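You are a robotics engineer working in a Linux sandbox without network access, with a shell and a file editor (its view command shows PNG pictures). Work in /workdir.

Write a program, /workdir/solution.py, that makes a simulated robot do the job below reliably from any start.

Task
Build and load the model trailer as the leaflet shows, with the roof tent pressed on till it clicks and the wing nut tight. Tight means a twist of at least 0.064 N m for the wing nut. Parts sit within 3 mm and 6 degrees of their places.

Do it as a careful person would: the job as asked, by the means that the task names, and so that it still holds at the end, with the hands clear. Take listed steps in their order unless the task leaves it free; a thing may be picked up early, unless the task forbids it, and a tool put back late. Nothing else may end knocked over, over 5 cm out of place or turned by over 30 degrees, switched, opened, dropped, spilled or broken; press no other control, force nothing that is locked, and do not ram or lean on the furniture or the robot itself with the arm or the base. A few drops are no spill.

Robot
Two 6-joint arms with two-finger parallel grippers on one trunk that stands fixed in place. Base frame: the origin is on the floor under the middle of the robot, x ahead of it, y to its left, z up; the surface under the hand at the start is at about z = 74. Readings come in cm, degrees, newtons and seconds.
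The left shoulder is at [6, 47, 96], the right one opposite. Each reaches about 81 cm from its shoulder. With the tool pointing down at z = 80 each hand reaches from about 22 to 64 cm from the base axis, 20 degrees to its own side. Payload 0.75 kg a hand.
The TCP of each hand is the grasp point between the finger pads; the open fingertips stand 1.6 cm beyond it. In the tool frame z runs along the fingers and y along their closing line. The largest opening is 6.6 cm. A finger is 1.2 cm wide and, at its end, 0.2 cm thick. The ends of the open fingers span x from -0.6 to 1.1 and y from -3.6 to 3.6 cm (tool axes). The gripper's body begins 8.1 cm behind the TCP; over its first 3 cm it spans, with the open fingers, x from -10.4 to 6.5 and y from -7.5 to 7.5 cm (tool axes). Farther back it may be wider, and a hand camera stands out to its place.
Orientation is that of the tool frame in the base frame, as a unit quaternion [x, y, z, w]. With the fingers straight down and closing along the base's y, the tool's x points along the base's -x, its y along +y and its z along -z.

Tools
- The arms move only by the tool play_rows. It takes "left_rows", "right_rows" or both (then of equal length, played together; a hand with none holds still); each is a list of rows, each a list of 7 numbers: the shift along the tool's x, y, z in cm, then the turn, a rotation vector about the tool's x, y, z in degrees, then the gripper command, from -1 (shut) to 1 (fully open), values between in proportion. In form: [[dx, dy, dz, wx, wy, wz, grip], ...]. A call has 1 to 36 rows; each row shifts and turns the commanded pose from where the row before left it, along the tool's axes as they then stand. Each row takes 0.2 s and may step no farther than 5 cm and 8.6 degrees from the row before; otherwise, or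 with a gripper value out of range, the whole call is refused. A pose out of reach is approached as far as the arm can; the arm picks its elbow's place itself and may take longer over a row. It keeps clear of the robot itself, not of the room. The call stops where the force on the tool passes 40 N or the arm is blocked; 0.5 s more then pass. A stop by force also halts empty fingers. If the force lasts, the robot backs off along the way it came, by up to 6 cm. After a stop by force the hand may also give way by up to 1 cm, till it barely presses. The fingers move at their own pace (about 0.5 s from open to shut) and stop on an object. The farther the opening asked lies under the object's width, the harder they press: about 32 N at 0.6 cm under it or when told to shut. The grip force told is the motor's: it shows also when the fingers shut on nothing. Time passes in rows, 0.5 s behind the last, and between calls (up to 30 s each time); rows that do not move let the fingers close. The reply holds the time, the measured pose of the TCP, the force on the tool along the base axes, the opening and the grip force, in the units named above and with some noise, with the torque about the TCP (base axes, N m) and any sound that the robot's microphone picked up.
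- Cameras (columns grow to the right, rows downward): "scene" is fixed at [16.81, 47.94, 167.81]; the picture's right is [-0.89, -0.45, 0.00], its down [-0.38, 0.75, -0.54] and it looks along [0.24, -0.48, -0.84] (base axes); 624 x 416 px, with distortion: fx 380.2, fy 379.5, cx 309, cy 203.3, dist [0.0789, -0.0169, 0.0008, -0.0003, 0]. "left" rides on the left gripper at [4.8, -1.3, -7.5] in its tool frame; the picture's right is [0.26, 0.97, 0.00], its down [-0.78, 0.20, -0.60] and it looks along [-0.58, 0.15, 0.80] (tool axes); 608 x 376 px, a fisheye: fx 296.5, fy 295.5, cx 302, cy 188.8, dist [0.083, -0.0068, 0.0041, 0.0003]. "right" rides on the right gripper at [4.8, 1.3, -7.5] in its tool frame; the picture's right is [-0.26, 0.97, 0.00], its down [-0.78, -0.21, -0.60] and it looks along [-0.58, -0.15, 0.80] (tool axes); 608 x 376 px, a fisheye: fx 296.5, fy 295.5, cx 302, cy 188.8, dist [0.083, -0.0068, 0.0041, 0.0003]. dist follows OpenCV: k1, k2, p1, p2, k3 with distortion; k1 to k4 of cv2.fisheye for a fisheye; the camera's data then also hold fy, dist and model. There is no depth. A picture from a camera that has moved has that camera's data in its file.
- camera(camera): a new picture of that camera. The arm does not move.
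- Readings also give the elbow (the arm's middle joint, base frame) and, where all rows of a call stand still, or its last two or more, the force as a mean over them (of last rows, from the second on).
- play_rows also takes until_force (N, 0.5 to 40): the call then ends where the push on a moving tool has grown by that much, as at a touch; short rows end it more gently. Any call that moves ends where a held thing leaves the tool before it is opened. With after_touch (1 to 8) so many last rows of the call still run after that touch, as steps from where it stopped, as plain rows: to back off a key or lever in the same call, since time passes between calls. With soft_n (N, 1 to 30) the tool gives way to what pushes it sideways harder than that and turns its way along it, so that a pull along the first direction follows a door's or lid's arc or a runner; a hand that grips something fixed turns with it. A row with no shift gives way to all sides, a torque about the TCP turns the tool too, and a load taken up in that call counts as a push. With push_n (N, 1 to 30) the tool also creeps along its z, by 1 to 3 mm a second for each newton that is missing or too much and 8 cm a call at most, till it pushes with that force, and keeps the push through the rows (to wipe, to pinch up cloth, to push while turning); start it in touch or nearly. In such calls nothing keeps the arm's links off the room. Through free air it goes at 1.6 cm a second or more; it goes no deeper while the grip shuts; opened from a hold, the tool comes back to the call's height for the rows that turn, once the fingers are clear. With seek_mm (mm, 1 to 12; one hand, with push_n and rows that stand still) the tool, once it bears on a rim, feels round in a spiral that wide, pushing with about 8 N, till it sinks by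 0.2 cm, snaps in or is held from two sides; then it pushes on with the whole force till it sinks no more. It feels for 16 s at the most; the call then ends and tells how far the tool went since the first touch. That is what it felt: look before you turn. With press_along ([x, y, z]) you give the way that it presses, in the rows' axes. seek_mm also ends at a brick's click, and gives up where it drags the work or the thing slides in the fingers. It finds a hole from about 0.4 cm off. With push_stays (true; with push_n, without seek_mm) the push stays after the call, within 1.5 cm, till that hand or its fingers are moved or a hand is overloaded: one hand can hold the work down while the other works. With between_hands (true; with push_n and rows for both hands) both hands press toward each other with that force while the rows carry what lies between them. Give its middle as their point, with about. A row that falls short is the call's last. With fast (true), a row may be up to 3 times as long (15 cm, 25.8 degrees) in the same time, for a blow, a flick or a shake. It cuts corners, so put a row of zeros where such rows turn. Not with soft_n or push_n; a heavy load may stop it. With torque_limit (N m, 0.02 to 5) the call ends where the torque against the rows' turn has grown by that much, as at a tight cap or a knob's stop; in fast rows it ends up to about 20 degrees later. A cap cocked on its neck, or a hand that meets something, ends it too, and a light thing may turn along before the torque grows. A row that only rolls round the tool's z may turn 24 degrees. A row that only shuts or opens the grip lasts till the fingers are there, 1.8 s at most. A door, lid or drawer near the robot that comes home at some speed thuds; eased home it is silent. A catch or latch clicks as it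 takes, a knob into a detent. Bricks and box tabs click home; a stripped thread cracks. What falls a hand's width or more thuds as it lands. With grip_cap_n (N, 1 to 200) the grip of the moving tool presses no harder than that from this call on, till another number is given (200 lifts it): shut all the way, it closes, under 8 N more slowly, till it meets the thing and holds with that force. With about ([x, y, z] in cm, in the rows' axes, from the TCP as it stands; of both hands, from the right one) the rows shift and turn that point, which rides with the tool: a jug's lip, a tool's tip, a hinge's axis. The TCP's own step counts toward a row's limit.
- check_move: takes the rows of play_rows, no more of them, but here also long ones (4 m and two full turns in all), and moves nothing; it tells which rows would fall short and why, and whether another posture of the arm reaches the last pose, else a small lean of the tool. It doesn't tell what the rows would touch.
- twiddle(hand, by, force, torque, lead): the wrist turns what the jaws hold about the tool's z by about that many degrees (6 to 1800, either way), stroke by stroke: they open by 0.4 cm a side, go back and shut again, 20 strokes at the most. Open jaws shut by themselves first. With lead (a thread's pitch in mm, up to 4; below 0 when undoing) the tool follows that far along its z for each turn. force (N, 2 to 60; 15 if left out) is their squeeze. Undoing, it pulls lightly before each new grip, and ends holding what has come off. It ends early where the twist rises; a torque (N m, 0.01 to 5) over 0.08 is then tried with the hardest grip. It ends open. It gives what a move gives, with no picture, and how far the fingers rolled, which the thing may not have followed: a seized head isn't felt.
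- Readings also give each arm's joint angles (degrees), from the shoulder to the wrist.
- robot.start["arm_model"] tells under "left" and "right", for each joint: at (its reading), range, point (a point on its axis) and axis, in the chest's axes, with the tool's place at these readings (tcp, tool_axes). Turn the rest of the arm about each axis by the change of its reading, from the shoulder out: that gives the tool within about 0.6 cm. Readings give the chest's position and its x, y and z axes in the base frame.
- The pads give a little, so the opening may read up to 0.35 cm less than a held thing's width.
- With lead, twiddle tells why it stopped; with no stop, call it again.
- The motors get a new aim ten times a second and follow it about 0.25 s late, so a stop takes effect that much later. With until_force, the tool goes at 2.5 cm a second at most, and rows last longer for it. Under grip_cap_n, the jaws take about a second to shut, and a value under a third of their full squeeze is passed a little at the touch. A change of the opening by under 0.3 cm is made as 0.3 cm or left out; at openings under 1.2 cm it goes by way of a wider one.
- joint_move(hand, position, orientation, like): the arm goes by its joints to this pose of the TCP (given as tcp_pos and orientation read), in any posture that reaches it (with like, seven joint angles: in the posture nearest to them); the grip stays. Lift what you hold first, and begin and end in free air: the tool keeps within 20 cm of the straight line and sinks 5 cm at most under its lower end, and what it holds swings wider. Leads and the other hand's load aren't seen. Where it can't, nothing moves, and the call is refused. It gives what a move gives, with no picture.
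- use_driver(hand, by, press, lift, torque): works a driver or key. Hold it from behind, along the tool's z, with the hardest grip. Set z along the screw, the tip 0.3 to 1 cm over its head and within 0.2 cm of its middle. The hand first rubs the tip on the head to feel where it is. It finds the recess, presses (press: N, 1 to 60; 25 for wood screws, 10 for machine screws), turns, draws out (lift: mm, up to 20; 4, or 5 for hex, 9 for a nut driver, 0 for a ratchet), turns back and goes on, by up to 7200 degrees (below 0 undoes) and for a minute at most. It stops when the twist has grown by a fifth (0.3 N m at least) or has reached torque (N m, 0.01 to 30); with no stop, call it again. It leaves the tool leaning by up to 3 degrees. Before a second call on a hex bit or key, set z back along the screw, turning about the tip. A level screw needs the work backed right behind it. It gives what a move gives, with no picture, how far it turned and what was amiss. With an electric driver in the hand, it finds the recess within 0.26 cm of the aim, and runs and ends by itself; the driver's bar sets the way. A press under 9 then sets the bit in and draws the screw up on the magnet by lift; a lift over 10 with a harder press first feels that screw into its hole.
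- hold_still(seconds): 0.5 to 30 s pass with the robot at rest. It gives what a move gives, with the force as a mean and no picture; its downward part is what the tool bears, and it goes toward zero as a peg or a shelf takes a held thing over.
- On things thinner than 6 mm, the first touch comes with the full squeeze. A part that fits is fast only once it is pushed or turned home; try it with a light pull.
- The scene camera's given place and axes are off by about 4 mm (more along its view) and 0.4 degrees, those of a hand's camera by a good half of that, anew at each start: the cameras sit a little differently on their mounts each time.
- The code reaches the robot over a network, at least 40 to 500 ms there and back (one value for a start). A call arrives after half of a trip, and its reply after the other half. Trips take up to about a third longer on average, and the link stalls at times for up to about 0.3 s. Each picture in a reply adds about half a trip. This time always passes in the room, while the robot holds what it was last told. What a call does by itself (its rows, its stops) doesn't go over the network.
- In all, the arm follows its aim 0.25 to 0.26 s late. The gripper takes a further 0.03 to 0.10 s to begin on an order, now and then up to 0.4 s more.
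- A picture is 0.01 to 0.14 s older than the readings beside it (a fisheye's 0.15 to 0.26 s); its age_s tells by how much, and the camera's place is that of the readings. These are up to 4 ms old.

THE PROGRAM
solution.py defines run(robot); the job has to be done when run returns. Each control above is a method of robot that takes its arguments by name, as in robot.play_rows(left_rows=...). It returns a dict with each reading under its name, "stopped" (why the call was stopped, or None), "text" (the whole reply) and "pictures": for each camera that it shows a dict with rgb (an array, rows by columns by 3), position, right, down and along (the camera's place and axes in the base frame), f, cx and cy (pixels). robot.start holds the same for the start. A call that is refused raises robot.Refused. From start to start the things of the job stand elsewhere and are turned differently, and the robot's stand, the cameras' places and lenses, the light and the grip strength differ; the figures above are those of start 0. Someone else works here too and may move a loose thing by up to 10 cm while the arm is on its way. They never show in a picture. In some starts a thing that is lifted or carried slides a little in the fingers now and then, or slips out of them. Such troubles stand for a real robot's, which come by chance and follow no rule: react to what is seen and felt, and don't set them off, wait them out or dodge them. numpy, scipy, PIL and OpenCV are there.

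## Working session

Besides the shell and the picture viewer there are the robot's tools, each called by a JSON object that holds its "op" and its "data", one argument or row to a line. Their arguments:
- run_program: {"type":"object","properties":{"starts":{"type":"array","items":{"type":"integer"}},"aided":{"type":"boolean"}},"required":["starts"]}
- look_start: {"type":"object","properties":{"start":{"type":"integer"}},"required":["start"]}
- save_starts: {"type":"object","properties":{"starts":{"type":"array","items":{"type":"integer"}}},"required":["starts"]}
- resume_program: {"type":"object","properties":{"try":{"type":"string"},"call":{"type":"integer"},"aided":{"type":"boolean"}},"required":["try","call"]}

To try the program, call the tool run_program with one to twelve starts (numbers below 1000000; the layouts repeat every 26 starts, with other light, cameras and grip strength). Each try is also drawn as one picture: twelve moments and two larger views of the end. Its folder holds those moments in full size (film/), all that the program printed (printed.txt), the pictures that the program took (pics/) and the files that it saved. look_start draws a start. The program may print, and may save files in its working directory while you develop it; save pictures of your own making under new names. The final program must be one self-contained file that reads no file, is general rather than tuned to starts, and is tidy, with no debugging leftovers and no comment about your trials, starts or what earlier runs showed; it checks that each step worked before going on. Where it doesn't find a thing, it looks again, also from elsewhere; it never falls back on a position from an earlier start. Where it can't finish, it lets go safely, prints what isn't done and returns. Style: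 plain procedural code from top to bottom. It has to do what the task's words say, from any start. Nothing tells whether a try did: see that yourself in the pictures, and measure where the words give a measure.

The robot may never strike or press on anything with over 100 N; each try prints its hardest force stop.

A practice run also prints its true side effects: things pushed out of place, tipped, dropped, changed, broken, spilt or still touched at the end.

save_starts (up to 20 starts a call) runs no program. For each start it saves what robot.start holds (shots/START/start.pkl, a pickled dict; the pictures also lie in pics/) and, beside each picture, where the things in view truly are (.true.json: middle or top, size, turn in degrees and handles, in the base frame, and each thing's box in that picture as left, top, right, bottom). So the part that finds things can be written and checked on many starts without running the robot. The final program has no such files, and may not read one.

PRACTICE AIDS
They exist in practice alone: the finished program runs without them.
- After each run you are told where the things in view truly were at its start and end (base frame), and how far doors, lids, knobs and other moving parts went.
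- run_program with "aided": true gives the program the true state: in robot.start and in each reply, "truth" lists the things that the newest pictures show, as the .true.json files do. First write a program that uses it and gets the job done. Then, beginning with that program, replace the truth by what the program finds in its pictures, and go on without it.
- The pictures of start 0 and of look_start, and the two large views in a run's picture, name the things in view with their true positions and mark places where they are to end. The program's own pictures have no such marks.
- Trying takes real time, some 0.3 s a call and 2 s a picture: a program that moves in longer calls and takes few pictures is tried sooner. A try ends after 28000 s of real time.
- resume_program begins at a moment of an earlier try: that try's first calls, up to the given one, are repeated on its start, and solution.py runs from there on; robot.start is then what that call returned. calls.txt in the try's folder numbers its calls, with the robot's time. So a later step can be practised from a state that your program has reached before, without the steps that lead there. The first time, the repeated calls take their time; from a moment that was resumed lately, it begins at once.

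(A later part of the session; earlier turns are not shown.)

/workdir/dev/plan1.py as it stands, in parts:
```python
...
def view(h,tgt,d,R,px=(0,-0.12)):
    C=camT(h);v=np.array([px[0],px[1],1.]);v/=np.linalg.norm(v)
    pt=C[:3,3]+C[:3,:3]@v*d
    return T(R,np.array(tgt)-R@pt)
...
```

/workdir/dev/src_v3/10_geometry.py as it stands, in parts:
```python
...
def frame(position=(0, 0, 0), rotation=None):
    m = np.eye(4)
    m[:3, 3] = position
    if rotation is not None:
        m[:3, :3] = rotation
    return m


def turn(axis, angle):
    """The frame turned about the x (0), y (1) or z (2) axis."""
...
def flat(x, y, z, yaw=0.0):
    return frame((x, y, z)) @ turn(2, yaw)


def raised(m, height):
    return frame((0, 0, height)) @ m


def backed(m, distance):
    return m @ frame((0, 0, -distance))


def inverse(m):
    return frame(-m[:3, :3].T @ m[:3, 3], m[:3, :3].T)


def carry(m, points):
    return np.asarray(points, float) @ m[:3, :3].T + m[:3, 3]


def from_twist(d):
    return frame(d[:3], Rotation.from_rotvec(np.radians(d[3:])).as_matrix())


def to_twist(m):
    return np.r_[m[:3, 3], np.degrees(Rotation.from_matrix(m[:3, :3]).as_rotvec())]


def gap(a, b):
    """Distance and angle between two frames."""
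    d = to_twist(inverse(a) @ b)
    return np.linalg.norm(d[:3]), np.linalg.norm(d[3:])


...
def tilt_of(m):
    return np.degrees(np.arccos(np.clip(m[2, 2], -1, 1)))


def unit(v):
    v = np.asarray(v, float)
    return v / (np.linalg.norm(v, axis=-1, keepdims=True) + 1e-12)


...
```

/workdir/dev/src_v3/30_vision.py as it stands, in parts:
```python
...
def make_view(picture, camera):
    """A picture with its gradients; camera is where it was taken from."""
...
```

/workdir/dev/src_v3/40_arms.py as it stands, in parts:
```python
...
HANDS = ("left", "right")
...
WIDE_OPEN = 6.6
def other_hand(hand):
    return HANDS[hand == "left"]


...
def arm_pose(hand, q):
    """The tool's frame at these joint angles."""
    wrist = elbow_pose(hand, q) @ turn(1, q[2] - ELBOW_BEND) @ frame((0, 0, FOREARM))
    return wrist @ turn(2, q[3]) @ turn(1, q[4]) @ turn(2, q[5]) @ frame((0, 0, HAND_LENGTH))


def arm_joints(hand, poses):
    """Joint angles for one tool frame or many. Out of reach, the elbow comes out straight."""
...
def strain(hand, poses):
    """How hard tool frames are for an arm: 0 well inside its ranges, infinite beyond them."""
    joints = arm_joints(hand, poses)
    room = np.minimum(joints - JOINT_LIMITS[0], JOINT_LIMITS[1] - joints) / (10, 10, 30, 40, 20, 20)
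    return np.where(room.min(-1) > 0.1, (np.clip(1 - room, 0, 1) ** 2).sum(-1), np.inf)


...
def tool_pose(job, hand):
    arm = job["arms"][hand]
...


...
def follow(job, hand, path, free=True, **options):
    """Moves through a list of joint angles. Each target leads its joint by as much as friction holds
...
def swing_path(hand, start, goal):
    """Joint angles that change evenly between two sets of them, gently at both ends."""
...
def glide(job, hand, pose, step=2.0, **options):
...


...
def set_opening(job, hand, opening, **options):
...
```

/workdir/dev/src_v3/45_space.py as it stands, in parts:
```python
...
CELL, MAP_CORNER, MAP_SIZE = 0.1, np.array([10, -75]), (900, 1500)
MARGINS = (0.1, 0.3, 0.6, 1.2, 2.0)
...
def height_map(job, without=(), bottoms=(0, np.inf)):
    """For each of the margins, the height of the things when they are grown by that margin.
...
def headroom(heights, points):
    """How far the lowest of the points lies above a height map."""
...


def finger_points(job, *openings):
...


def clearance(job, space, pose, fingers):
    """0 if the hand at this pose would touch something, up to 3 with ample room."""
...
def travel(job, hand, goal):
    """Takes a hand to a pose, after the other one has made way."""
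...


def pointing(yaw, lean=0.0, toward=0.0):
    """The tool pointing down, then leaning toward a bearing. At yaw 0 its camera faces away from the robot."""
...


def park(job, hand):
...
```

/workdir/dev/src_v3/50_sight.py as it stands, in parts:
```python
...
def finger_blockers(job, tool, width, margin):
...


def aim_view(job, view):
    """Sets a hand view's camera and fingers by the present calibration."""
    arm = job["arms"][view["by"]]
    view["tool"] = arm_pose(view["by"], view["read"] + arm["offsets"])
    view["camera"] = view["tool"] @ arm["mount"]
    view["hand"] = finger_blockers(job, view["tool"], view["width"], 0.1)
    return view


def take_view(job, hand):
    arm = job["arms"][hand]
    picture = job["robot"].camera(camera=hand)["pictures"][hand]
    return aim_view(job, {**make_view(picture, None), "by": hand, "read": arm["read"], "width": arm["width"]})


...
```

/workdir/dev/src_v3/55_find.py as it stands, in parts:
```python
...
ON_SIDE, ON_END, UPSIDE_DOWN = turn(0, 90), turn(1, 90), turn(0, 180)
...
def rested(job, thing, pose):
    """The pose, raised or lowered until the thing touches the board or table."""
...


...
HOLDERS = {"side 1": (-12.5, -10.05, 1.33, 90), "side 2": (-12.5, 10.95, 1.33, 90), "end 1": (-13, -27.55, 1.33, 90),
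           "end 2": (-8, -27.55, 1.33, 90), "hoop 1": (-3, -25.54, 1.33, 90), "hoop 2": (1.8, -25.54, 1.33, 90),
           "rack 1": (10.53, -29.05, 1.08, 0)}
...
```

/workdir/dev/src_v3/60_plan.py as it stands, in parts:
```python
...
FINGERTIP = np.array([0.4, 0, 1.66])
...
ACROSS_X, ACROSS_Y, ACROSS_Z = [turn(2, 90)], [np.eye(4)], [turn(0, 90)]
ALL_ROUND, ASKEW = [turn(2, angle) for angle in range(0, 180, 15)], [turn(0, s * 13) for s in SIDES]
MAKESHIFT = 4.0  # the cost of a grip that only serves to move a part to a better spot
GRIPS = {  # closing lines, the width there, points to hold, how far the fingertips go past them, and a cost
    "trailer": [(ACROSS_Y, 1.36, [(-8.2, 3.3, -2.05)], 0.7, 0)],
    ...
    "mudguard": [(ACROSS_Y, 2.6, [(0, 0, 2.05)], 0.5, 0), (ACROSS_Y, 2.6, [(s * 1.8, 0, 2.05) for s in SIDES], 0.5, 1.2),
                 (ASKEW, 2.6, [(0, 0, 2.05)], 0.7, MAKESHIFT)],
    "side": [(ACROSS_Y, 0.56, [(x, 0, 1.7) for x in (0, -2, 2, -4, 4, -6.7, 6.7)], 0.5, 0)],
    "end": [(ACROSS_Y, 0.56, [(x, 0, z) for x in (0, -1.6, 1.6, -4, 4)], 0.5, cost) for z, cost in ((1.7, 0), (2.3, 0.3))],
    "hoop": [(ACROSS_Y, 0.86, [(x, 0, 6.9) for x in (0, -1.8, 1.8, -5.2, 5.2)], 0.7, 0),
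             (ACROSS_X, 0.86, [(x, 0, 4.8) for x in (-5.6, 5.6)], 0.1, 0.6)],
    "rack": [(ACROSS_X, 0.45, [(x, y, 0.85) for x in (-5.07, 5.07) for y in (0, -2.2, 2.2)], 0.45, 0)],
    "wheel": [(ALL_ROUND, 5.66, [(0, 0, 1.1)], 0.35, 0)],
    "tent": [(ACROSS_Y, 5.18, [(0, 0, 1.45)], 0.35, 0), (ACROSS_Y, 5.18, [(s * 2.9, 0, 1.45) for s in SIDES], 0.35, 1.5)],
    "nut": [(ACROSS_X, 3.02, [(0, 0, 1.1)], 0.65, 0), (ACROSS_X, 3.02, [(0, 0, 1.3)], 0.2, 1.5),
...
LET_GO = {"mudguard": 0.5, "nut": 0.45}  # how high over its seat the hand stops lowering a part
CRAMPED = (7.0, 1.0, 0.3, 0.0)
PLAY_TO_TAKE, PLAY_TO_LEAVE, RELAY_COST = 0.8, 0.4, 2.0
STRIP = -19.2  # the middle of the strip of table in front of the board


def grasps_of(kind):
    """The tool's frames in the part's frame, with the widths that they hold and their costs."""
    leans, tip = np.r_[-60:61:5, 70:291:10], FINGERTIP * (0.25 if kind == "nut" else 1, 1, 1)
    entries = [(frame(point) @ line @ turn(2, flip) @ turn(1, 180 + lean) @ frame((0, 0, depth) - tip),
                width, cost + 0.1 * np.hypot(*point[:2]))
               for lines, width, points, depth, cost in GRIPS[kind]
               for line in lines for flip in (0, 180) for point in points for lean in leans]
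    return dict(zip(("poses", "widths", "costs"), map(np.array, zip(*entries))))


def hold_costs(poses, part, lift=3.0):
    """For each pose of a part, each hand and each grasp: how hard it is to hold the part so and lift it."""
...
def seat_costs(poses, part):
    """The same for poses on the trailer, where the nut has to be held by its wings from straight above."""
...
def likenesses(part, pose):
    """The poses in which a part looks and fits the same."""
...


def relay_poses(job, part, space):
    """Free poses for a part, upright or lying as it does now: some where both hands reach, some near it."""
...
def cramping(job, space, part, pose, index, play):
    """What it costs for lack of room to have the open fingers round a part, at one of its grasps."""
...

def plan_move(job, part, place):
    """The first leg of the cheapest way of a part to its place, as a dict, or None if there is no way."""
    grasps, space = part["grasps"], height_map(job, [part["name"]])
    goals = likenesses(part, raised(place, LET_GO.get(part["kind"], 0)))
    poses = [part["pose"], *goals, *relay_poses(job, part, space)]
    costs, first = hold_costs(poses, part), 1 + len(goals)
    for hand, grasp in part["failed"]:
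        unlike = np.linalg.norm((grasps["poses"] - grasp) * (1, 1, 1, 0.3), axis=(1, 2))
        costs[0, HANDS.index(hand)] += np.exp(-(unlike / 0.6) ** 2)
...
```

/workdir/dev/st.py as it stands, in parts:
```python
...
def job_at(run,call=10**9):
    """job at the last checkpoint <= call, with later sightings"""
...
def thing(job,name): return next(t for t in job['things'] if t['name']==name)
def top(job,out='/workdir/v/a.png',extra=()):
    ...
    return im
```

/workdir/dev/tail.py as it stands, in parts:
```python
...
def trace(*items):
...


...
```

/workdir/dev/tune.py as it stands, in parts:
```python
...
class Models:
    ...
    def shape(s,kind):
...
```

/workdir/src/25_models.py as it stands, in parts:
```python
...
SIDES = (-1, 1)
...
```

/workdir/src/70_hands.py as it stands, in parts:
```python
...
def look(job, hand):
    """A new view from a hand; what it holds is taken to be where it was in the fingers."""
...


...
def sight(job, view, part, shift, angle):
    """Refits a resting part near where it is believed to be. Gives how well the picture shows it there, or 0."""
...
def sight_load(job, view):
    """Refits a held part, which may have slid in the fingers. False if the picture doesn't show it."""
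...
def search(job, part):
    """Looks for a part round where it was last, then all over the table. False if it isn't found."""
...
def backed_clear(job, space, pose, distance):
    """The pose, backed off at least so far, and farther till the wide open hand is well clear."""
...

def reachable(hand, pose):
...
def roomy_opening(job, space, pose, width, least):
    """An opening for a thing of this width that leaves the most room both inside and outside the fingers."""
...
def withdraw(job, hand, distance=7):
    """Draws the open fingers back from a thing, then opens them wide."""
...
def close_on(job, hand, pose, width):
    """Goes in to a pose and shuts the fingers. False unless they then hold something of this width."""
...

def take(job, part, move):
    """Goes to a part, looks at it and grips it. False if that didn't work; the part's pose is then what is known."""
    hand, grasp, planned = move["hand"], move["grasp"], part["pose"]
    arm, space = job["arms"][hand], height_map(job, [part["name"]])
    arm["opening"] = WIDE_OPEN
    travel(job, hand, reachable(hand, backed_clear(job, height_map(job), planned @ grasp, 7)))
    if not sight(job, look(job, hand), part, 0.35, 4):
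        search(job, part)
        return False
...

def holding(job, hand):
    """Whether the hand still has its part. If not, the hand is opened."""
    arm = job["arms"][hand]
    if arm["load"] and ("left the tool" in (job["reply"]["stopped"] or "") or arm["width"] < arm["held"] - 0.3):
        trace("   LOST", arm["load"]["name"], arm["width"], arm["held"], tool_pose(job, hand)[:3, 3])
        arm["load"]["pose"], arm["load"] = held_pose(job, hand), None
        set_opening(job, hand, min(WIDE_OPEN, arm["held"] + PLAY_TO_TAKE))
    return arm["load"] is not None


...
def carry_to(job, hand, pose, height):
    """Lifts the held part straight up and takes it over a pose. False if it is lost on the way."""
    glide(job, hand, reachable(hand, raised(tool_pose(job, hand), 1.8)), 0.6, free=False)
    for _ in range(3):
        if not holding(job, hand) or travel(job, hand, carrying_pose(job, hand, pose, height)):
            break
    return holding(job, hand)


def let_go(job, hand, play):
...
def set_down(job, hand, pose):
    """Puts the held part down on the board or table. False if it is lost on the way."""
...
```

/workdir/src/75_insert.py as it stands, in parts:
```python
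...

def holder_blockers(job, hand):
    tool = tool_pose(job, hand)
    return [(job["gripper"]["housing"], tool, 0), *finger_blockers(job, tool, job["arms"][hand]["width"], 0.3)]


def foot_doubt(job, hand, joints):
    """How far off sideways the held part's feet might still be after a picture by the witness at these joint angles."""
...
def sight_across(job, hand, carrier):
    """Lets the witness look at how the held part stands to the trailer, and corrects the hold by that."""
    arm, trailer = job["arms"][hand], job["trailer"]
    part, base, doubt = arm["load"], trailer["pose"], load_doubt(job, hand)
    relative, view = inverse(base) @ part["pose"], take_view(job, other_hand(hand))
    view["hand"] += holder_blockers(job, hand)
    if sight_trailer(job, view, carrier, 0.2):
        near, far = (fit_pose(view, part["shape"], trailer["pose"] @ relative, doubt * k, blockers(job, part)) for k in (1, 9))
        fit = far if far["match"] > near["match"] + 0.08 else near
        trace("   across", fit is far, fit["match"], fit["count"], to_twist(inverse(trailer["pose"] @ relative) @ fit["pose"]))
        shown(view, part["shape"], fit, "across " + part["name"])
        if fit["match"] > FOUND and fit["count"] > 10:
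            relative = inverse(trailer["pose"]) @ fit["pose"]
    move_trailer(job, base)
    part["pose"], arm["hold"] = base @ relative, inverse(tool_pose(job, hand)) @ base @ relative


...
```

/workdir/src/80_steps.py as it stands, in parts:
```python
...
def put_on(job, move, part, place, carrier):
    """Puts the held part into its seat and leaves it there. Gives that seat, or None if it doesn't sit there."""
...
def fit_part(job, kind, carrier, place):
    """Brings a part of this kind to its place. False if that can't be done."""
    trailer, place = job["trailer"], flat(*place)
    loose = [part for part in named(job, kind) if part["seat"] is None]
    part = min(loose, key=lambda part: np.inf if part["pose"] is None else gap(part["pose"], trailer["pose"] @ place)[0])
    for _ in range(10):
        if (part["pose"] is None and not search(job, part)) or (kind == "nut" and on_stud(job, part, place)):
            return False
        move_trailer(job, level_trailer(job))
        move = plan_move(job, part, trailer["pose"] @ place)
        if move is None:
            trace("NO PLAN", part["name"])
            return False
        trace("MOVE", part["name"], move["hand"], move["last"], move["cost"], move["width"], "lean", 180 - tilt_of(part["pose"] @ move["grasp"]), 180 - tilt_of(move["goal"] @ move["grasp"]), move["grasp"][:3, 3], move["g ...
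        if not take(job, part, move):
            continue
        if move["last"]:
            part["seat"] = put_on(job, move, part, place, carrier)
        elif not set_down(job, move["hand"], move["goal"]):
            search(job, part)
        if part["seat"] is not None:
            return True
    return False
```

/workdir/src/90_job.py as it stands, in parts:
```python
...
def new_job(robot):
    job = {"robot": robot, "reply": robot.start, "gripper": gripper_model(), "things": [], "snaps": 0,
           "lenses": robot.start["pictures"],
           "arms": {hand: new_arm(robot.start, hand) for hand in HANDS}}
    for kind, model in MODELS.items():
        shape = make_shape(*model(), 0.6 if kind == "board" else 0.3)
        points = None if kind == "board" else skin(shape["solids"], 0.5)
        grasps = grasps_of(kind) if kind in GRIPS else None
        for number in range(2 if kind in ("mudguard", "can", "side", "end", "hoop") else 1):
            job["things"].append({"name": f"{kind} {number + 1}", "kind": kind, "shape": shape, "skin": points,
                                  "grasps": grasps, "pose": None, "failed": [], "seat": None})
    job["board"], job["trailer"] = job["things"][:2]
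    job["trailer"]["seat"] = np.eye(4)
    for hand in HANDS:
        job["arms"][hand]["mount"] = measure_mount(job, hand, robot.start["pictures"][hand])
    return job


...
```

```bash
cd /workdir; python3 - <<'E'
def sub(f,a,b):
    s=open(f).read();assert s.count(a)==1,(f,a,s.count(a));open(f,'w').write(s.replace(a,b))
f='src/60_plan.py'
sub(f,'''MAKESHIFT = 4.0  # the cost of a grip that only serves to move a part to a better spot
''','''MAKESHIFT = 4.0  # the cost of a grip that only serves to take a part to a better spot or to the other hand
''')
sub(f,'''                 (ASKEW, 2.6, [(0, 0, 2.05)], 0.7, MAKESHIFT)],
    "side": [(ACROSS_Y, 0.56, [(x, 0, 1.7) for x in (0, -2, 2, -4, 4, -6.7, 6.7)], 0.5, 0)],
    "end": [(ACROSS_Y, 0.56, [(x, 0, z) for x in (0, -1.6, 1.6, -4, 4)], 0.5, cost) for z, cost in ((1.7, 0), (2.3, 0.3))],
    "hoop": [(ACROSS_Y, 0.86, [(x, 0, 6.9) for x in (0, -1.8, 1.8, -5.2, 5.2)], 0.7, 0),
             (ACROSS_X, 0.86, [(x, 0, 4.8) for x in (-5.6, 5.6)], 0.1, 0.6)],
''','''                 (ASKEW, 2.6, [(0, 0, 2.05)], 0.7, MAKESHIFT), (ACROSS_Y, 2.6, [(s * 4.4, 0, 0.12) for s in SIDES], 0.5, MAKESHIFT),
                 (ACROSS_Z, 0.23, [(s * 4.5, 0, 0.12) for s in SIDES], 0.2, MAKESHIFT)],
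    "side": [(ACROSS_Y, 0.56, [(x, 0, 1.7) for x in (0, -2, 2, -4, 4, -6.7, 6.7)], 0.5, 0),
             *((ACROSS_Z, 2.72, [(x, 0, 1.36) for x in (0, -3.6, 3.6, -7.5, 7.5)], depth, cost) for depth, cost in FLAT_GRIPS)],
    "end": [*((ACROSS_Y, 0.56, [(x, 0, z) for x in (0, -1.6, 1.6, -4, 4)], 0.5, cost) for z, cost in ((1.7, 0), (2.3, 0.3))),
            *((ACROSS_Z, 2.72, [(x, 0, 1.36) for x in (-1.4, 1.4, -4.5, 4.5)], depth, cost) for depth, cost in FLAT_GRIPS)],
    "hoop": [(ACROSS_Y, 0.86, [(x, 0, 6.9) for x in (0, -1.8, 1.8, -5.2, 5.2)], 0.7, 0),
             *((ACROSS_X, 0.86, [(s * 5.6, 0, z) for s in SIDES for z in (2.2, 4.8)], 0.15 + depth, cost) for depth, cost in FLAT_GRIPS),
             *((ACROSS_Z, 0.83, [(x, 0, 6.92) for x in (0, -1.8, 1.8)], 0.15 + depth, cost) for depth, cost in FLAT_GRIPS)],
''')
sub(f,'''GRIPS = {  #''','''FLAT_GRIPS = ((0.15, MAKESHIFT), (0.0, MAKESHIFT + 1))  # the depths and costs of grips on a thin part that lies flat
GRIPS = {  #''')
sub(f,'PLAY_TO_TAKE, PLAY_TO_LEAVE, RELAY_COST = 0.8, 0.4, 2.0','PLAY_TO_TAKE, PLAY_TO_LEAVE, RELAY_COST, HANDOVER_COST = 0.8, 0.4, 2.0, 14.0')
s=open(f).read()
a=s.index('def plan_move(')
s=s[:a]+'''def air_costs(hand, grasp):
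    """How hard it is for a hand to come to a grasp from its own side, with the part at each of the poses in the air."""
    tools, side = IN_THE_AIR @ grasp, 1 if hand == "left" else -1
    usable, costs = (side * tools[:, 1, 2] < -0.45) & (tools[:, 2, 2] < 0.1), np.full(len(tools), np.inf, np.float32)
    costs[usable] = strain(hand, np.stack([tools[usable], backed(tools[usable], HANDOVER_RUN)])).mean(0)
    return costs


def takers_of(job, space, part, goals, hand):
    """The best grasps with which a hand can seat a part: each with its goal and its costs at the poses in the air."""
    costs, takers = 1.5 * seat_costs(goals, part)[:, HANDS.index(hand)], []
    for index in np.argsort(costs.min(0))[:150]:
        goal = goals[costs[:, index].argmin()]
        cost = costs[:, index].min() + cramping(job, space, part, goal, index, PLAY_TO_LEAVE)
        if cost < np.inf:
            takers.append((index, goal, cost + air_costs(hand, part["grasps"]["poses"][index])))
    return takers


def move_of(part, hand, index, goal, then):
    """A hand takes the part to a goal; then is "seat", "rest" or the move of the other hand that takes it over."""
    return {"hand": hand, "grasp": part["grasps"]["poses"][index], "width": part["grasps"]["widths"][index],
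            "goal": goal, "then": then}


def handover(job, part, hand, index, takers):
    """The cost and the move by which a hand with this grasp best passes the part to the other one."""
    def sweep(k, runs):
        points = np.vstack([finger_points(job, part["grasps"]["widths"][k] + 1)[::3], job["gripper"]["body"][::2]])
        return np.vstack([carry(backed(part["grasps"]["poses"][k], run), points) for run in runs])

    giving, giver = air_costs(hand, part["grasps"]["poses"][index]), KDTree(sweep(index, (0, 3, 6)))
    options = [((giving + costs).min(), (giving + costs).argmin(), other, goal) for other, goal, costs in takers]
    for cost, at, other, goal in sorted((option for option in options if option[0] < np.inf), key=lambda option: option[0]):
        if all(giver.query(sweep(other, [run]), distance_upper_bound=1.7)[0].min() == np.inf for run in (0, 3, 6)):
            return cost, move_of(part, hand, index, IN_THE_AIR[at], move_of(part, other_hand(hand), other, goal, "seat"))
    return np.inf, None


def plan_move(job, part, place):
    """The first move of the cheapest way of a part to its place, or None if there is no way.
    Node 0 is where the part is; then come its seat, a handover in the air, and the spots to rest it on."""
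    grasps, space = part["grasps"], height_map(job, [part["name"]])
    goals = likenesses(part, raised(place, LET_GO.get(part["kind"], 0)))
    poses = [part["pose"], *goals, place, *relay_poses(job, part, space)]
    costs, air, first = hold_costs(poses, part), 1 + len(goals), 2 + len(goals)
    for hand, grasp in part["failed"]:
        unlike = np.linalg.norm((grasps["poses"] - grasp) * (1, 1, 1, 0.3), axis=(1, 2))
        costs[0, HANDS.index(hand)] += np.exp(-(unlike / 0.6) ** 2)
    costs[1:air], costs[air] = 1.5 * seat_costs(goals, part), HANDOVER_COST
    checked, takers, handovers = np.zeros(costs.shape[::2], bool), {}, {}
    while True:
        values = [np.r_[np.inf, np.zeros(air), np.full(len(poses) - first, np.inf)]]
        for _ in range(2):
            onward = (costs + values[-1][:, None, None]).min(0)
            values.append(np.r_[values[0][:first], (costs[first:] + onward).min((1, 2)) + RELAY_COST])
        node, legs, unchecked = 0, [], set()
        for value in values[::-1]:
            onward = costs + value[:, None, None]
            totals = costs[node] + onward.min(0)
            ranked = [(node, onward[:, hand, grasp].argmin(), hand, grasp, totals[hand, grasp])
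                      for hand, grasp in zip(*np.unravel_index(np.argsort(totals, axis=None)[:40], totals.shape))
                      if totals[hand, grasp] < np.inf]
            if not ranked:
                return None
            legs.append(ranked[0])
            if not checked[ranked[0][:2], ranked[0][3]].all():
                unchecked |= {(end, grasp) for *ends, _, grasp, _ in ranked for end in ends if not checked[end, grasp]}
            node = ranked[0][1]
            if node < first:
                break
        if not unchecked:
            _, node, hand, grasp, cost = legs[0]
            trace("  plan", cost, [int(leg[1] >= air) + int(leg[1] > air) for leg in legs], len(handovers))
            if node == air:
                return handovers[hand, grasp]
            return move_of(part, HANDS[hand], grasp, poses[node], "seat" if node < air else "rest")
        for node, grasp in {(node, grasp) for node, grasp in unchecked if node != air}:
            play = PLAY_TO_LEAVE if 0 < node < air else PLAY_TO_TAKE
            costs[node, :, grasp] += cramping(job, space, part, poses[node], grasp, play)
            checked[node, grasp] = True
        for _, grasp in unchecked if all(node == air for node, _ in unchecked) else ():
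            takers = takers or {hand: takers_of(job, space, part, goals, other_hand(hand)) for hand in HANDS}
            for k, hand in enumerate(HANDS):
                cost, handovers[k, grasp] = handover(job, part, hand, grasp, takers[hand])
                costs[air, k, grasp] += cost
            checked[air, grasp] = True


def way_out(job, part, level, overhangs_only):
    """The shortest level shift that takes a part on the ground clear of taller things by a margin, or None."""
    points, ground = carry(raised(part["pose"], 0.5), part["skin"]), job["board"]["pose"][2, 3]
    beside = height_map(job, [part["name"]], (0, points[:, 2].max()))[0]
    above = height_map(job, [part["name"]], (overhangs_only * (ground + 2.5), np.inf))[level]
    outline = points * (1, 1, 0) + (0, 0, ground + 1.5 + MARGINS[level])
    for distance, bearing in product(range(13), range(0, 360, 20)) if points[:, 2].min() < ground + 2.5 else ():
        shift = distance * turn(2, bearing)[:3, 0]
        if headroom(above, outline + shift) > 0 and all(headroom(beside, points + shift * k / distance) > 0
                                                        for k in np.arange(0.5, distance + 0.1, 0.5)):
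            return shift
    return None
'''
s=s.replace('''STRIP = -19.2''','''HANDOVER_RUN = 14  # how far the hands come and go straight at a handover
IN_THE_AIR = np.array([frame((x, y, 102), rotation) for x in (31, 38) for y in (-8, 0, 8)
                       for rotation in Rotation.random(3000, random_state=0).as_matrix()])
STRIP = -19.2''')
open(f,'w').write(s)
E
cd dev; cat > h1.py <<'E'
from st import *
import sys
job=job_at('023_start110',943)
for name,place,at,rest in (('hoop 2',(0,-9.4,0,0),None,None),('end 1',(0,-9.4,0,0),(45,-35),ON_SIDE),('side 1',(5.6,0,0,90),(43,10),ON_SIDE),('mudguard 1',(8,-1,-1.8,90),(43,25),ON_SIDE),('mudguard 1',(8,-1,-1.8,90),(43,25),UPSIDE_DOWN),('cooler 1',(0,0,0,0),(43,25),UPSIDE_DOWN),('tent 1',(0,3.7,7.8,90),(43,25),UPSIDE_DOWN),('tent 1',(0,3.7,7.8,90),(43,25),ON_SIDE),('nut 1',(0,-5.22,10,0),(43,25),UPSIDE_DOWN)):
    p=thing(job,name);old=p['pose']
    if at is None: p['pose']=from_twist(np.array([52.8,-21.07,76.1,90.49,14.36,12.55]))
    else: p['pose']=rested(job,p,flat(*at,0,30)@rest)
    t=time.time();m=plan_move(job,p,job['trailer']['pose']@flat(*place))
    print(name,'%.1f s'%(time.time()-t),m and (m['hand'],m['width'],m['grasp'][:3,3],to_twist(m['goal']),m['then'] if isinstance(m['then'],str) else (m['then']['hand'],m['then']['grasp'][:3,3],m['then']['grasp'][:3,2])),way_out(job,p,1,True),way_out(job,p,4,False))
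    p['pose']=old
E
python3 h1.py
```

```text
hoop 2 4.6 s None [-1.5 -2.6  0. ] [-2.5  -4.33  0.  ]
  plan 31.61 [2, 1] 80
end 1 3.5 s ('right', np.float64(2.72), array([1.8 , 1.51, 1.36]), array([ 37.92,   0.09,  73.93,  69.22, -69.38, -69.38]), 'rest') [0. 0. 0.] None
  plan 18.67 [1] 44
side 1 0.9 s ('left', np.float64(2.72), array([-7.1 ,  1.51,  1.36]), array([ 31.  ,  -8.  , 102.  ,  57.39, -37.32,  26.57]), ('right', array([4.99, 0.  , 2.42]), array([-0.57,  0.  , -0.82]))) None None
mudguard 1 1.1 s None [0. 0. 0.] [0.52 2.95 0.  ]
mudguard 1 1.1 s None [0. 0. 0.] [3.06 2.57 0.  ]
  plan 15.05 [1] 80
cooler 1 2.2 s ('left', np.float64(4.1), array([ 0.4 , -0.  ,  0.54]), array([ 38.  ,  -8.  , 102.  , 108.63,  34.9 , -10.02]), ('right', array([0.  , 0.84, 3.04]), array([-0.  , -0.34, -0.94]))) [0. 0. 0.] [0.35 1.97 0.  ]
  plan 16.74 [1] 80
tent 1 2.3 s ('left', np.float64(5.18), array([-2.73, -0.  ,  0.09]), array([  31.  ,    0.  ,  102.  ,   20.87, -102.43,   50.92]), ('right', array([ 0.42, -0.  ,  2.75]), array([-0.57,  0.  , -0.82]))) [0. 0. 0.] None
tent 1 0.2 s None [0. 0. 0.] None
nut 1 0.9 s None [0. 0. 0.] [0. 0. 0.]
```

```bash
cd /workdir/dev; cat > h2.py <<'E'
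from st import *
import lib
job=job_at('023_start110',943)
p=thing(job,'hoop 2');p['pose']=from_twist(np.array([52.8,-21.07,76.1,90.49,14.36,12.55]))
print(p['pose'], job['board']['pose'][2,3])
space=height_map(job,[p['name']]);c=hold_costs([p['pose']],p)[0]
print(np.isfinite(c).sum(1))
ok=[k for k in np.flatnonzero(np.isfinite(c).any(0)) if cramping(job,space,p,p['pose'],k,.8)<np.inf]
print(len(ok))
goals=likenesses(p,job['trailer']['pose']@flat(0,-9.4,0,0))
T={h:takers_of(job,space,p,goals,other_hand(h)) for h in HANDS}
print({h:len(t) for h,t in T.items()})
for k in ok[::8]:
    print(k,c[:,k],p['grasps']['poses'][k][:3,3],cramping(job,space,p,p['pose'],k,.8),[handover(job,p,h,k,T[h])[0] for h in HANDS])
R=relay_poses(job,p,space);print(len(R),sorted({tuple(carry(r,p['skin'].mean(0)).round()) for r in R}))
C=hold_costs(R,p);print(np.isfinite(C).any(2).sum(0))
E
python3 h2.py
```

```text
[[  0.96   0.02   0.29  52.8 ]
 [  0.29  -0.02  -0.96 -21.07]
 [ -0.02   1.    -0.02  76.1 ]
 [  0.     0.     0.     1.  ]] 74.50233669723359
[  0 143]
70
{'left': 150, 'right': 0}
500 [ inf 3.58] [-5.6   1.18  2.98] 7.0 [inf, inf]
553 [ inf 2.51] [-5.6   1.41  4.89] 7.0 [np.float64(0.08504418917479609), inf]
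717 [ inf 2.28] [-5.6   1.36  2.6 ] 7.0 [np.float64(0.028982381107977826), inf]
886 [ inf 3.63] [-5.6   1.41  2.86] 7.0 [np.float64(1.2583140038085423), inf]
935 [ inf 3.43] [-5.6   1.47  5.34] 7.0 [np.float64(0.3177169587735243), inf]
1036 [ inf 3.76] [5.6  1.42 4.14] 7.0 [np.float64(0.028982381107977826), inf]
1105 [ inf 3.43] [-5.6   1.01  5.99] 7.0 [np.float64(0.45271695877352436), inf]
1427 [ inf 2.04] [0.16 1.41 6.92] 1.0 [np.float64(0.39051652172880913), inf]
1763 [ inf 2.63] [-1.67  1.56  6.92] 7.0 [np.float64(0.27292998493033793), inf]
11 [(np.float64(48.0), np.float64(18.0), np.float64(75.0)), (np.float64(52.0), np.float64(14.0), np.float64(75.0)), (np.float64(61.0), np.float64(6.0), np.float64(75.0)), (np.float64(61.0), np.float64(8.0), np.float64(75.0)), (np.float64(63.0), np.float64(3.0), np.float64(75.0)), (np.float64(64.0), np.float64(2.0), np.float64(75.0))]
[4 0]
```

```bash
cd /workdir; python3 - <<'E'
def sub(f,a,b):
    s=open(f).read();assert s.count(a)==1,(f,a,s.count(a));open(f,'w').write(s.replace(a,b))
f='src/60_plan.py'
s=open(f).read()
a=s.index('def air_costs(');b=s.index('def plan_move(')
s=s[:a]+'''def move_of(part, hand, index, goal, then):
    """A hand takes the part to a goal; then is "seat", "rest" or the move of the other hand that takes it over."""
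    return {"hand": hand, "grasp": part["grasps"]["poses"][index], "width": part["grasps"]["widths"][index],
            "goal": goal, "then": then}


def air_costs(move):
    """How hard it is for a hand to come to its grasp from its own side, with the part at each pose in the air."""
    tools, side = IN_THE_AIR @ move["grasp"], 1 if move["hand"] == "left" else -1
    usable, costs = (side * tools[:, 1, 2] < -0.45) & (tools[:, 2, 2] < 0.1), np.full(len(tools), np.inf, np.float32)
    costs[usable] = strain(move["hand"], np.stack([tools[usable], backed(tools[usable], HANDOVER_RUN)])).mean(0)
    return costs


def handover(job, move, takers):
    """Completes a move by the best of the takers: moves of the other hand with their costs. Gives its cost too."""
    def sweep(move, runs):
        points = np.vstack([finger_points(job, move["width"] + 1)[::3], job["gripper"]["body"][::2]])
        return np.vstack([carry(backed(move["grasp"], run), points) for run in runs])

    giving, giver = air_costs(move), KDTree(sweep(move, (0, 3, 6)))
    options = [((giving + costs).min(), (giving + costs).argmin(), taker) for costs, taker in takers]
    for cost, at, taker in sorted((option for option in options if option[0] < np.inf), key=lambda option: option[0]):
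        if all(giver.query(sweep(taker, [run]), distance_upper_bound=1.7)[0].min() == np.inf for run in (0, 3, 6)):
            return cost, {**move, "goal": IN_THE_AIR[at], "then": taker}
    return np.inf, None


def takers_of(job, space, part, goals):
    """For each hand, its best moves after a handover: to the seat, or else back to the other hand."""
    grasps, costs, takers = part["grasps"], 1.5 * seat_costs(goals, part), {hand: [] for hand in HANDS}
    for k, hand in enumerate(HANDS):
        for index in np.argsort(costs[:, k].min(0))[:150]:
            move = move_of(part, hand, index, goals[costs[:, k, index].argmin()], "seat")
            cost = costs[:, k, index].min() + cramping(job, space, part, move["goal"], index, PLAY_TO_LEAVE)
            takers[hand] += [(cost + air_costs(move), move)] if cost < np.inf else []
    usual = np.flatnonzero((grasps["costs"] < MAKESHIFT) & (grasps["poses"][:, 2, 2] < -0.7))
    for hand in [hand for hand in HANDS if not takers[hand]]:
        for index in usual[::1 + len(usual) // 100]:
            cost, move = handover(job, move_of(part, hand, index, None, None), takers[other_hand(hand)])
            takers[hand] += [(cost + RELAY_COST + air_costs(move), move)] if move else []
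    return takers


'''+s[b:]
open(f,'w').write(s)
sub(f,'''            takers = takers or {hand: takers_of(job, space, part, goals, other_hand(hand)) for hand in HANDS}
''','''            takers = takers or takers_of(job, space, part, goals)
''')
sub(f,'handover(job, part, hand, grasp, takers[hand])','handover(job, move_of(part, hand, grasp, None, None), takers[other_hand(hand)])')
sub(f,'''(ACROSS_Y, 5.18, [(s * 2.9, 0, 1.45) for s in SIDES], 0.35, 1.5)],''','''(ACROSS_Y, 5.18, [(s * 2.9, 0, 1.45) for s in SIDES], 0.35, 1.5),
             (ACROSS_Z, 2.38, [(s * 3.0, t * 1.4, 1.19) for s in SIDES for t in SIDES], 0.3, MAKESHIFT)],''')
E
cd dev; cat > h1.py <<'E'
from st import *
import sys
def chain_of(m): return [] if not isinstance(m,dict) else [(m['hand'],float(m['width']),m['grasp'][:3,3].round(1).tolist(),m['grasp'][:3,2].round(1).tolist(),m['goal'][:3,3].round().tolist())]+chain_of(m['then'])
for ck,name,place,at,rest in ((943,'hoop 2',(0,-9.4,0,0),None,None),(796,'end 1',(0,-9.4,0,0),(45,-40),ON_SIDE),(571,'side 1',(5.6,0,0,90),(40,-15),ON_SIDE),(571,'side 1',(5.6,0,0,90),(38,10),ON_SIDE),(100,'mudguard 1',(-8,-1,-1.8,90),(46,25),ON_SIDE),(100,'mudguard 1',(-8,-1,-1.8,90),(46,25),UPSIDE_DOWN),(296,'cooler 1',(0,0,0,0),(46,25),UPSIDE_DOWN),(943,'tent 1',(0,3.7,7.8,90),(48,-40),UPSIDE_DOWN),(943,'tent 1',(0,3.7,7.8,90),(48,-40),ON_SIDE)):
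    job=job_at('023_start110',ck)
    p=thing(job,name)
    if at is None: p['pose']=from_twist(np.array([52.8,-21.07,76.1,90.49,14.36,12.55]))
    else: p['pose']=rested(job,p,flat(*at,0,80)@rest)
    t=time.time();m=plan_move(job,p,job['trailer']['pose']@flat(*place))
    print(name,'%.1f s'%(time.time()-t),*chain_of(m),sep='\n    ')
E
python3 h1.py
```

```text
  plan 19.22 [1] 80
hoop 2
    4.8 s
    ('right', 0.83, [0.4, 1.4, 6.9], [0.0, -1.0, 0.0], [31.0, -8.0, 102.0])
    ('left', 0.86, [6.2, 0.0, 7.3], [-0.7, 0.0, -0.7], [38.0, -8.0, 102.0])
    ('right', 0.86, [-0.6, 0.0, 7.7], [0.3, -0.0, -1.0], [55.0, -20.0, 81.0])
  plan 19.92 [1] 14
end 1
    2.8 s
    ('right', 2.72, [4.1, 1.5, 1.4], [-0.0, -1.0, 0.0], [31.0, -8.0, 102.0])
    ('left', 0.56, [-5.1, 0.0, 2.8], [0.7, -0.0, -0.7], [38.0, -8.0, 102.0])
    ('right', 0.56, [0.7, 0.0, 3.3], [-0.3, 0.0, -1.0], [55.0, -20.0, 81.0])
  plan 20.87 [1] 12
side 1
    2.3 s
    ('right', 2.72, [-3.5, 1.7, 1.4], [0.2, -1.0, 0.0], [31.0, -8.0, 102.0])
    ('left', 0.56, [1.1, 0.0, 2.2], [-0.7, 0.0, -0.7], [31.0, 0.0, 102.0])
    ('right', 0.56, [-7.6, 0.0, 2.6], [0.4, -0.0, -0.9], [60.0, -10.0, 81.0])
  plan 18.32 [1] 64
side 1
    2.7 s
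    ('left', 2.72, [-3.2, 1.5, 1.4], [0.0, -1.0, 0.0], [31.0, -8.0, 102.0])
    ('right', 0.56, [7.6, 0.0, 2.6], [-0.4, 0.0, -0.9], [60.0, -10.0, 81.0])
  plan 17.30 [1] 26
mudguard 1
    2.8 s
    ('left', 0.23, [-4.1, 1.5, 0.1], [0.0, -1.0, 0.0], [31.0, -8.0, 102.0])
    ('right', 2.6, [-0.2, 0.0, 3.3], [-0.2, 0.0, -1.0], [48.0, -7.0, 79.0])
  plan 17.93 [1] 28
mudguard 1
    2.5 s
    ('left', 2.6, [-5.2, 0.0, -0.8], [0.3, 0.0, 0.9], [38.0, -8.0, 102.0])
    ('right', 2.6, [0.2, 0.0, 3.3], [0.2, 0.0, -1.0], [48.0, -7.0, 79.0])
  plan 16.02 [1] 80
cooler 1
    3.4 s
    ('left', 5.5, [0.0, 0.6, 0.6], [-0.0, -0.2, 1.0], [38.0, -8.0, 102.0])
    ('right', 4.1, [-0.7, 0.0, 3.1], [0.3, -0.0, -1.0], [55.0, -10.0, 81.0])
  plan 17.76 [1] 100
tent 1
    2.4 s
    ('right', 5.18, [0.4, -0.0, 0.1], [0.0, -0.0, 1.0], [38.0, -8.0, 102.0])
    ('left', 5.18, [-3.6, 0.0, 2.6], [0.8, 0.0, -0.6], [54.0, -7.0, 89.0])
  plan 19.19 [1] 142
tent 1
    3.1 s
    ('right', 2.38, [2.6, 2.8, 1.2], [-0.0, -1.0, 0.0], [31.0, -8.0, 102.0])
    ('left', 5.18, [-0.8, 0.0, 2.5], [0.8, 0.0, -0.6], [54.0, -7.0, 89.0])
```

```bash
cd /workdir; python3 - <<'E'
def sub(f,a,b):
    s=open(f).read();assert s.count(a)==1,(f,a,s.count(a));open(f,'w').write(s.replace(a,b))
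f='src/60_plan.py'
sub(f,'def grasps_of(kind):','def grasps_of(kind, points):')
sub(f,'''               for lines, width, points, depth, cost in GRIPS[kind]
               for line in lines for flip in (0, 180) for point in points for lean in leans]
    return dict(zip(("poses", "widths", "costs"), map(np.array, zip(*entries))))
''','''               for lines, width, holds, depth, cost in GRIPS[kind]
               for line in lines for flip in (0, 180) for point in holds for lean in leans]
    entries = [entry for entry in entries if not strikes_body(carry(inverse(entry[0]), points[::3]))]
    return dict(zip(("poses", "widths", "costs"), map(np.array, zip(*entries))))
''')
sub(f,'def grasps_of(','''def strikes_body(points):
    """Whether any of these points in the tool's frame lies within the gripper's body."""
    x, z = points[:, 0], points[:, 2]
    return np.any((-11 < x) & (x < 7) & (z < np.where(x < -2.8, -9, -6.3)))


def grasps_of(''')
sub('src/90_job.py','grasps_of(kind)','grasps_of(kind, points)')

f='src/50_sight.py'
sub(f,'''def aim_view(''','''def holder_blockers(job, hand):
    tool = tool_pose(job, hand)
    return [(job["gripper"]["housing"], tool, 0), *finger_blockers(job, tool, job["arms"][hand]["width"], 0.3)]


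def aim_view(''')
sub(f,'''    return aim_view(job, {**make_view(picture, None), "by": hand, "read": arm["read"], "width": arm["width"]})
''','''    view = aim_view(job, {**make_view(picture, None), "by": hand, "read": arm["read"], "width": arm["width"]})
    view["hand"] += holder_blockers(job, other_hand(hand)) if job["arms"][other_hand(hand)]["load"] else []
    return view
''')
f='src/75_insert.py'
sub(f,'''def holder_blockers(job, hand):
    tool = tool_pose(job, hand)
    return [(job["gripper"]["housing"], tool, 0), *finger_blockers(job, tool, job["arms"][hand]["width"], 0.3)]


''','')
sub(f,'''    view["hand"] += holder_blockers(job, hand)
''','')

f='src/70_hands.py'
s=open(f).read()
a=s.index('def take(');b=s.index('def holding(')
s=s[:a]+'''def grip(job, part, move):
    """From a hand's length away, looks at a part and grips it. False if that didn't work, None if it isn't there."""
    hand, grasp, planned = move["hand"], move["grasp"], part["pose"]
    arm, space = job["arms"][hand], height_map(job, [part["name"]])
    if not sight(job, look(job, hand), part, 0.35, 4):
        return None
    if np.dot(gap(planned, part["pose"]), (1, 0.1)) > 1.6:
        trace("   ELSEWHERE", part["name"])
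        return False
    pose = part["pose"] @ grasp
    set_opening(job, hand, roomy_opening(job, space, pose, move["width"], PLAY_TO_TAKE - 0.1))
    inside = carry(inverse(grasp), part["skin"])
    inside = inside[(np.abs(inside[:, 0] - FINGERTIP[0]) < 1.5) & (np.abs(inside[:, 1]) < move["width"] / 2 + 0.3)]
    glide(job, hand, backed(pose, FINGERTIP[2] - inside[:, 2].min() + 0.9), 1.5)
    part["failed"].append((hand, grasp))
    if not sight(job, look(job, hand), part, 0.08, 1):
        trace("   UNSEEN CLOSE", part["name"])
        withdraw(job, hand)
        return False if sight(job, look(job, hand), part, 0.35, 4) else None
    if not close_on(job, hand, part["pose"] @ grasp, move["width"]):
        return False
    slid = to_twist(inverse(tool_pose(job, hand)) @ part["pose"] @ grasp) * (1, 0, 1, 0, 1, 0)
    arm.update(load=part, hold=from_twist(slid) @ inverse(grasp), held=arm["width"], source=part["pose"])
    part["failed"] = []
    return True


def take(job, part, move):
    """Goes to a resting part and grips it. False if that didn't work; the part's pose is then what is known."""
    hand = move["hand"]
    job["arms"][hand]["opening"] = WIDE_OPEN
    travel(job, hand, reachable(hand, backed_clear(job, height_map(job), part["pose"] @ move["grasp"], 7)))
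    taken = grip(job, part, move)
    if taken is None:
        search(job, part)
    return taken


'''+s[b:]
s=s.replace('''    """Lifts the held part straight up and takes it over a pose. False if it is lost on the way."""
''','''    """Draws the held part from under any overhang, lifts it and takes it over a pose. False if it is lost on the way."""
    shift = way_out(job, job["arms"][hand]["load"], 1, True)
    if shift is not None and shift.any():
        trace("  OUT", shift)
        glide(job, hand, raised(tool_pose(job, hand), 0.5), 0.5, free=False)
        glide(job, hand, frame(1.2 * shift) @ tool_pose(job, hand), 0.7, free=False)
''')
s+='''

def spare_place(job, hand):
    """Where the held part can be put away: in its holder, or on the handiest free spot."""
    arm, part = job["arms"][hand], job["arms"][hand]["load"]
    poses = relay_poses(job, {**part, "pose": frame(part["pose"][:3, 3])}, height_map(job, [part["name"]]))
    if part["name"] in HOLDERS or not poses:
        return job["board"]["pose"] @ flat(*HOLDERS.get(part["name"], (0, 0, 0)))
    return min(poses, key=lambda pose: strain(hand, pose @ inverse(arm["hold"])))


def hand_over(job, move):
    """Passes the held part to the other hand in free air. False unless that hand then has it."""
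    giver, onward = move["hand"], move["then"]
    taker, part = onward["hand"], job["arms"][giver]["load"]
    if not carry_to(job, giver, move["goal"], 0):
        return False
    sight_load(job, look(job, giver))
    job["arms"][taker].update(parked=False, opening=WIDE_OPEN)
    start, goal = (arm_joints(taker, pose) for pose in (tool_pose(job, taker), backed(part["pose"] @ onward["grasp"], HANDOVER_RUN)))
    follow(job, taker, swing_path(taker, start, goal))
    for _ in range(3):
        glide(job, taker, backed(part["pose"] @ onward["grasp"], 7))
        if not holding(job, giver) or grip(job, part, onward):
            break
    leaving = giver if job["arms"][taker]["load"] else taker
    if leaving == giver:
        let_go(job, giver, PLAY_TO_TAKE)
        job["arms"][taker]["source"] = spare_place(job, taker)
    glide(job, leaving, backed(part["pose"] @ (move if leaving == giver else onward)["grasp"], HANDOVER_RUN))
    park(job, leaving)
    trace("  HANDED", leaving == giver)
    return holding(job, taker)


def dragging_pose(job, part, shift):
    """The hand and the pose in which its shut fingertips can best press on a part's top all along a shift, or None."""
    space, tops, fingers = height_map(job, [part["name"]]), height_map(job)[0], finger_points(job, 0)[::2]
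    cells = np.argwhere(cv2.erode((tops > space[0] + 0.3).astype(np.uint8), np.ones((7, 7), np.uint8)))
    spots = np.c_[MAP_CORNER + CELL * cells, tops[tuple(cells.T)] - CELL][::1 + len(cells) // 40]
    turns = np.array([pointing(yaw, lean, toward) for yaw in range(0, 360, 30)
                      for lean, toward in [(0, 0), *product((20, 40), range(0, 360, 45))]])
    aside = np.linalg.norm(np.cross(spots - carry(part["pose"], part["skin"].mean(0)), unit(shift) + (0, 0, 1e-3))[:, 2:], axis=1)
    poses = np.array([frame(spot) @ turns @ frame(-FINGERTIP) for spot in spots]).reshape(-1, 4, 4)
    costs = np.array([strain(hand, np.stack([poses, frame(shift) @ poses])).sum(0) for hand in HANDS])
    costs += 4 * (1 + poses[:, 2, 2]) + 0.5 * np.repeat(aside, len(turns))
    for k, index in zip(*np.unravel_index(np.argsort(costs, axis=None)[:np.isfinite(costs).sum()], costs.shape)):
        way = (poses[index], backed(poses[index], 4), frame(shift / 2) @ poses[index], frame(shift) @ poses[index])
        if all(clearance(job, space, raised(pose, 0.3), fingers) > 1 for pose in way):
            return HANDS[k], poses[index]
    return None, None


def drag_free(job, part):
    """Drags a part that no hand can grip into the open, pressing on its top. False if there is no way to."""
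    shift = next((shift for level in (4, 3) if (shift := way_out(job, part, level, False)) is not None and shift.any()), None)
    hand, pose = (None, None) if shift is None else dragging_pose(job, part, shift)
    trace("DRAG", part["name"], shift, hand)
    if hand is None:
        return False
    touch, arm = inverse(part["pose"]) @ pose, job["arms"][hand]
    arm["opening"] = WIDE_OPEN
    travel(job, hand, reachable(hand, backed_clear(job, height_map(job), pose, 7)))
    if sight(job, look(job, hand), part, 0.35, 4) and gap(part["pose"] @ touch, pose)[0] < 1:
        set_opening(job, hand, 0)
        glide(job, hand, backed(part["pose"] @ touch, 0.8), 1.0)
        glide(job, hand, part["pose"] @ touch, 0.3, free=False)
        aims = [frame(shift * share) @ arm["aim"] for share in np.r_[0, 0, 0, 0, np.linspace(0, 1.15, 20)]]
        play(job, hand, aims, push_n=4, press_along=[float(value) for value in -tool_pose(job, hand)[2, :3]])
        arm["aim"], part["pose"] = arm_pose(hand, arm["read"]), frame(shift) @ part["pose"]
        withdraw(job, hand)
    return bool(sight(job, look(job, hand), part, 0.7, 10)) or search(job, part)
'''
open(f,'w').write(s)

f='src/80_steps.py'
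s=open(f).read()
a=s.index('        move = plan_move(job, part, trailer["pose"] @ place)')
s=s[:a]+'''        move = plan_move(job, part, trailer["pose"] @ place)
        if move is None and not drag_free(job, part):
            trace("NO PLAN", part["name"])
            return False
        trace("MOVE", part["name"], *((move["hand"], move["then"] == "seat", move["width"], "lean", 180 - tilt_of(part["pose"] @ move["grasp"]), 180 - tilt_of(move["goal"] @ move["grasp"]), move["grasp"][:3, 3], move["goal"][:3, 3], job["reply"]["time"]) if move else ("none", False)))
        if move is None or not take(job, part, move):
            continue
        while move["then"] not in ("seat", "rest") and hand_over(job, move):
            move = move["then"]
        hand, arm = move["hand"], job["arms"][move["hand"]]
        if move["then"] == "seat":
            part["seat"] = put_on(job, move, part, place, carrier)
        elif not (holding(job, hand) and set_down(job, hand, move["goal"] if move["then"] == "rest" else arm["source"])):
            search(job, part)
        if part["seat"] is not None:
            return True
    return False
'''
open(f,'w').write(s)
E
cat dev/x_steps.py; cat dev/d2.py
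```

```text
def run(robot):
    hand = "right"
    job = {"robot": robot, "reply": robot.start, "arms": {h: new_arm(robot.start, h) for h in HANDS}}
    arm = job["arms"][hand]
    q = np.array([36, 33, 58, 1, 87, 36.0])
    play(job, hand, [arm_pose(hand, j) for j in swing_path(hand, arm["read"], q)])
    for k in range(3):
        play(job, hand, [arm_pose(hand, q)] * 3)
    for j, size, n in ((4, 0.3, 4), (2, 0.4, 5), (1, 0.4, 6), (0, 0.12, 5), (3, 0.3, 3), (5, 0.3, 3)):
        for sign in [1] * n + [-1] * n + [0]:
            q[j] += sign * size
            play(job, hand, [arm_pose(hand, q)] * 3)
from st import *
def lean_of(m): return np.degrees(np.arccos(-m[2,2]))
for run,name,step,call in (('020_start32','mudguard 1',0,999),('020_start42','mudguard 1',0,999),('020_start46','mudguard 2',1,999),('020_start49','cooler 1',3,999),('020_start43','mudguard 2',1,124),('020_start40','chest 1',4,999)):
    job=job_at(run,call);part=thing(job,name)
    if '40' in run: part['pose']=from_twist(np.array([40.45,-8.24,74.75,5.38,-0.39,-178.25]))
    for lev in (0,1):
        if lev: move_trailer(job,level_trailer(job))
        t=time.process_time();m=plan_move(job,part,level_trailer(job)@flat(*STEPS[step][2]))
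        print(run,lev,m and (m['hand'],m['last'],round(m['cost'],2),m['width'],m['grasp'][:3,3],lean_of(part['pose']@m['grasp']).round(),m['goal'][:3,3]),round(time.process_time()-t,1))
```

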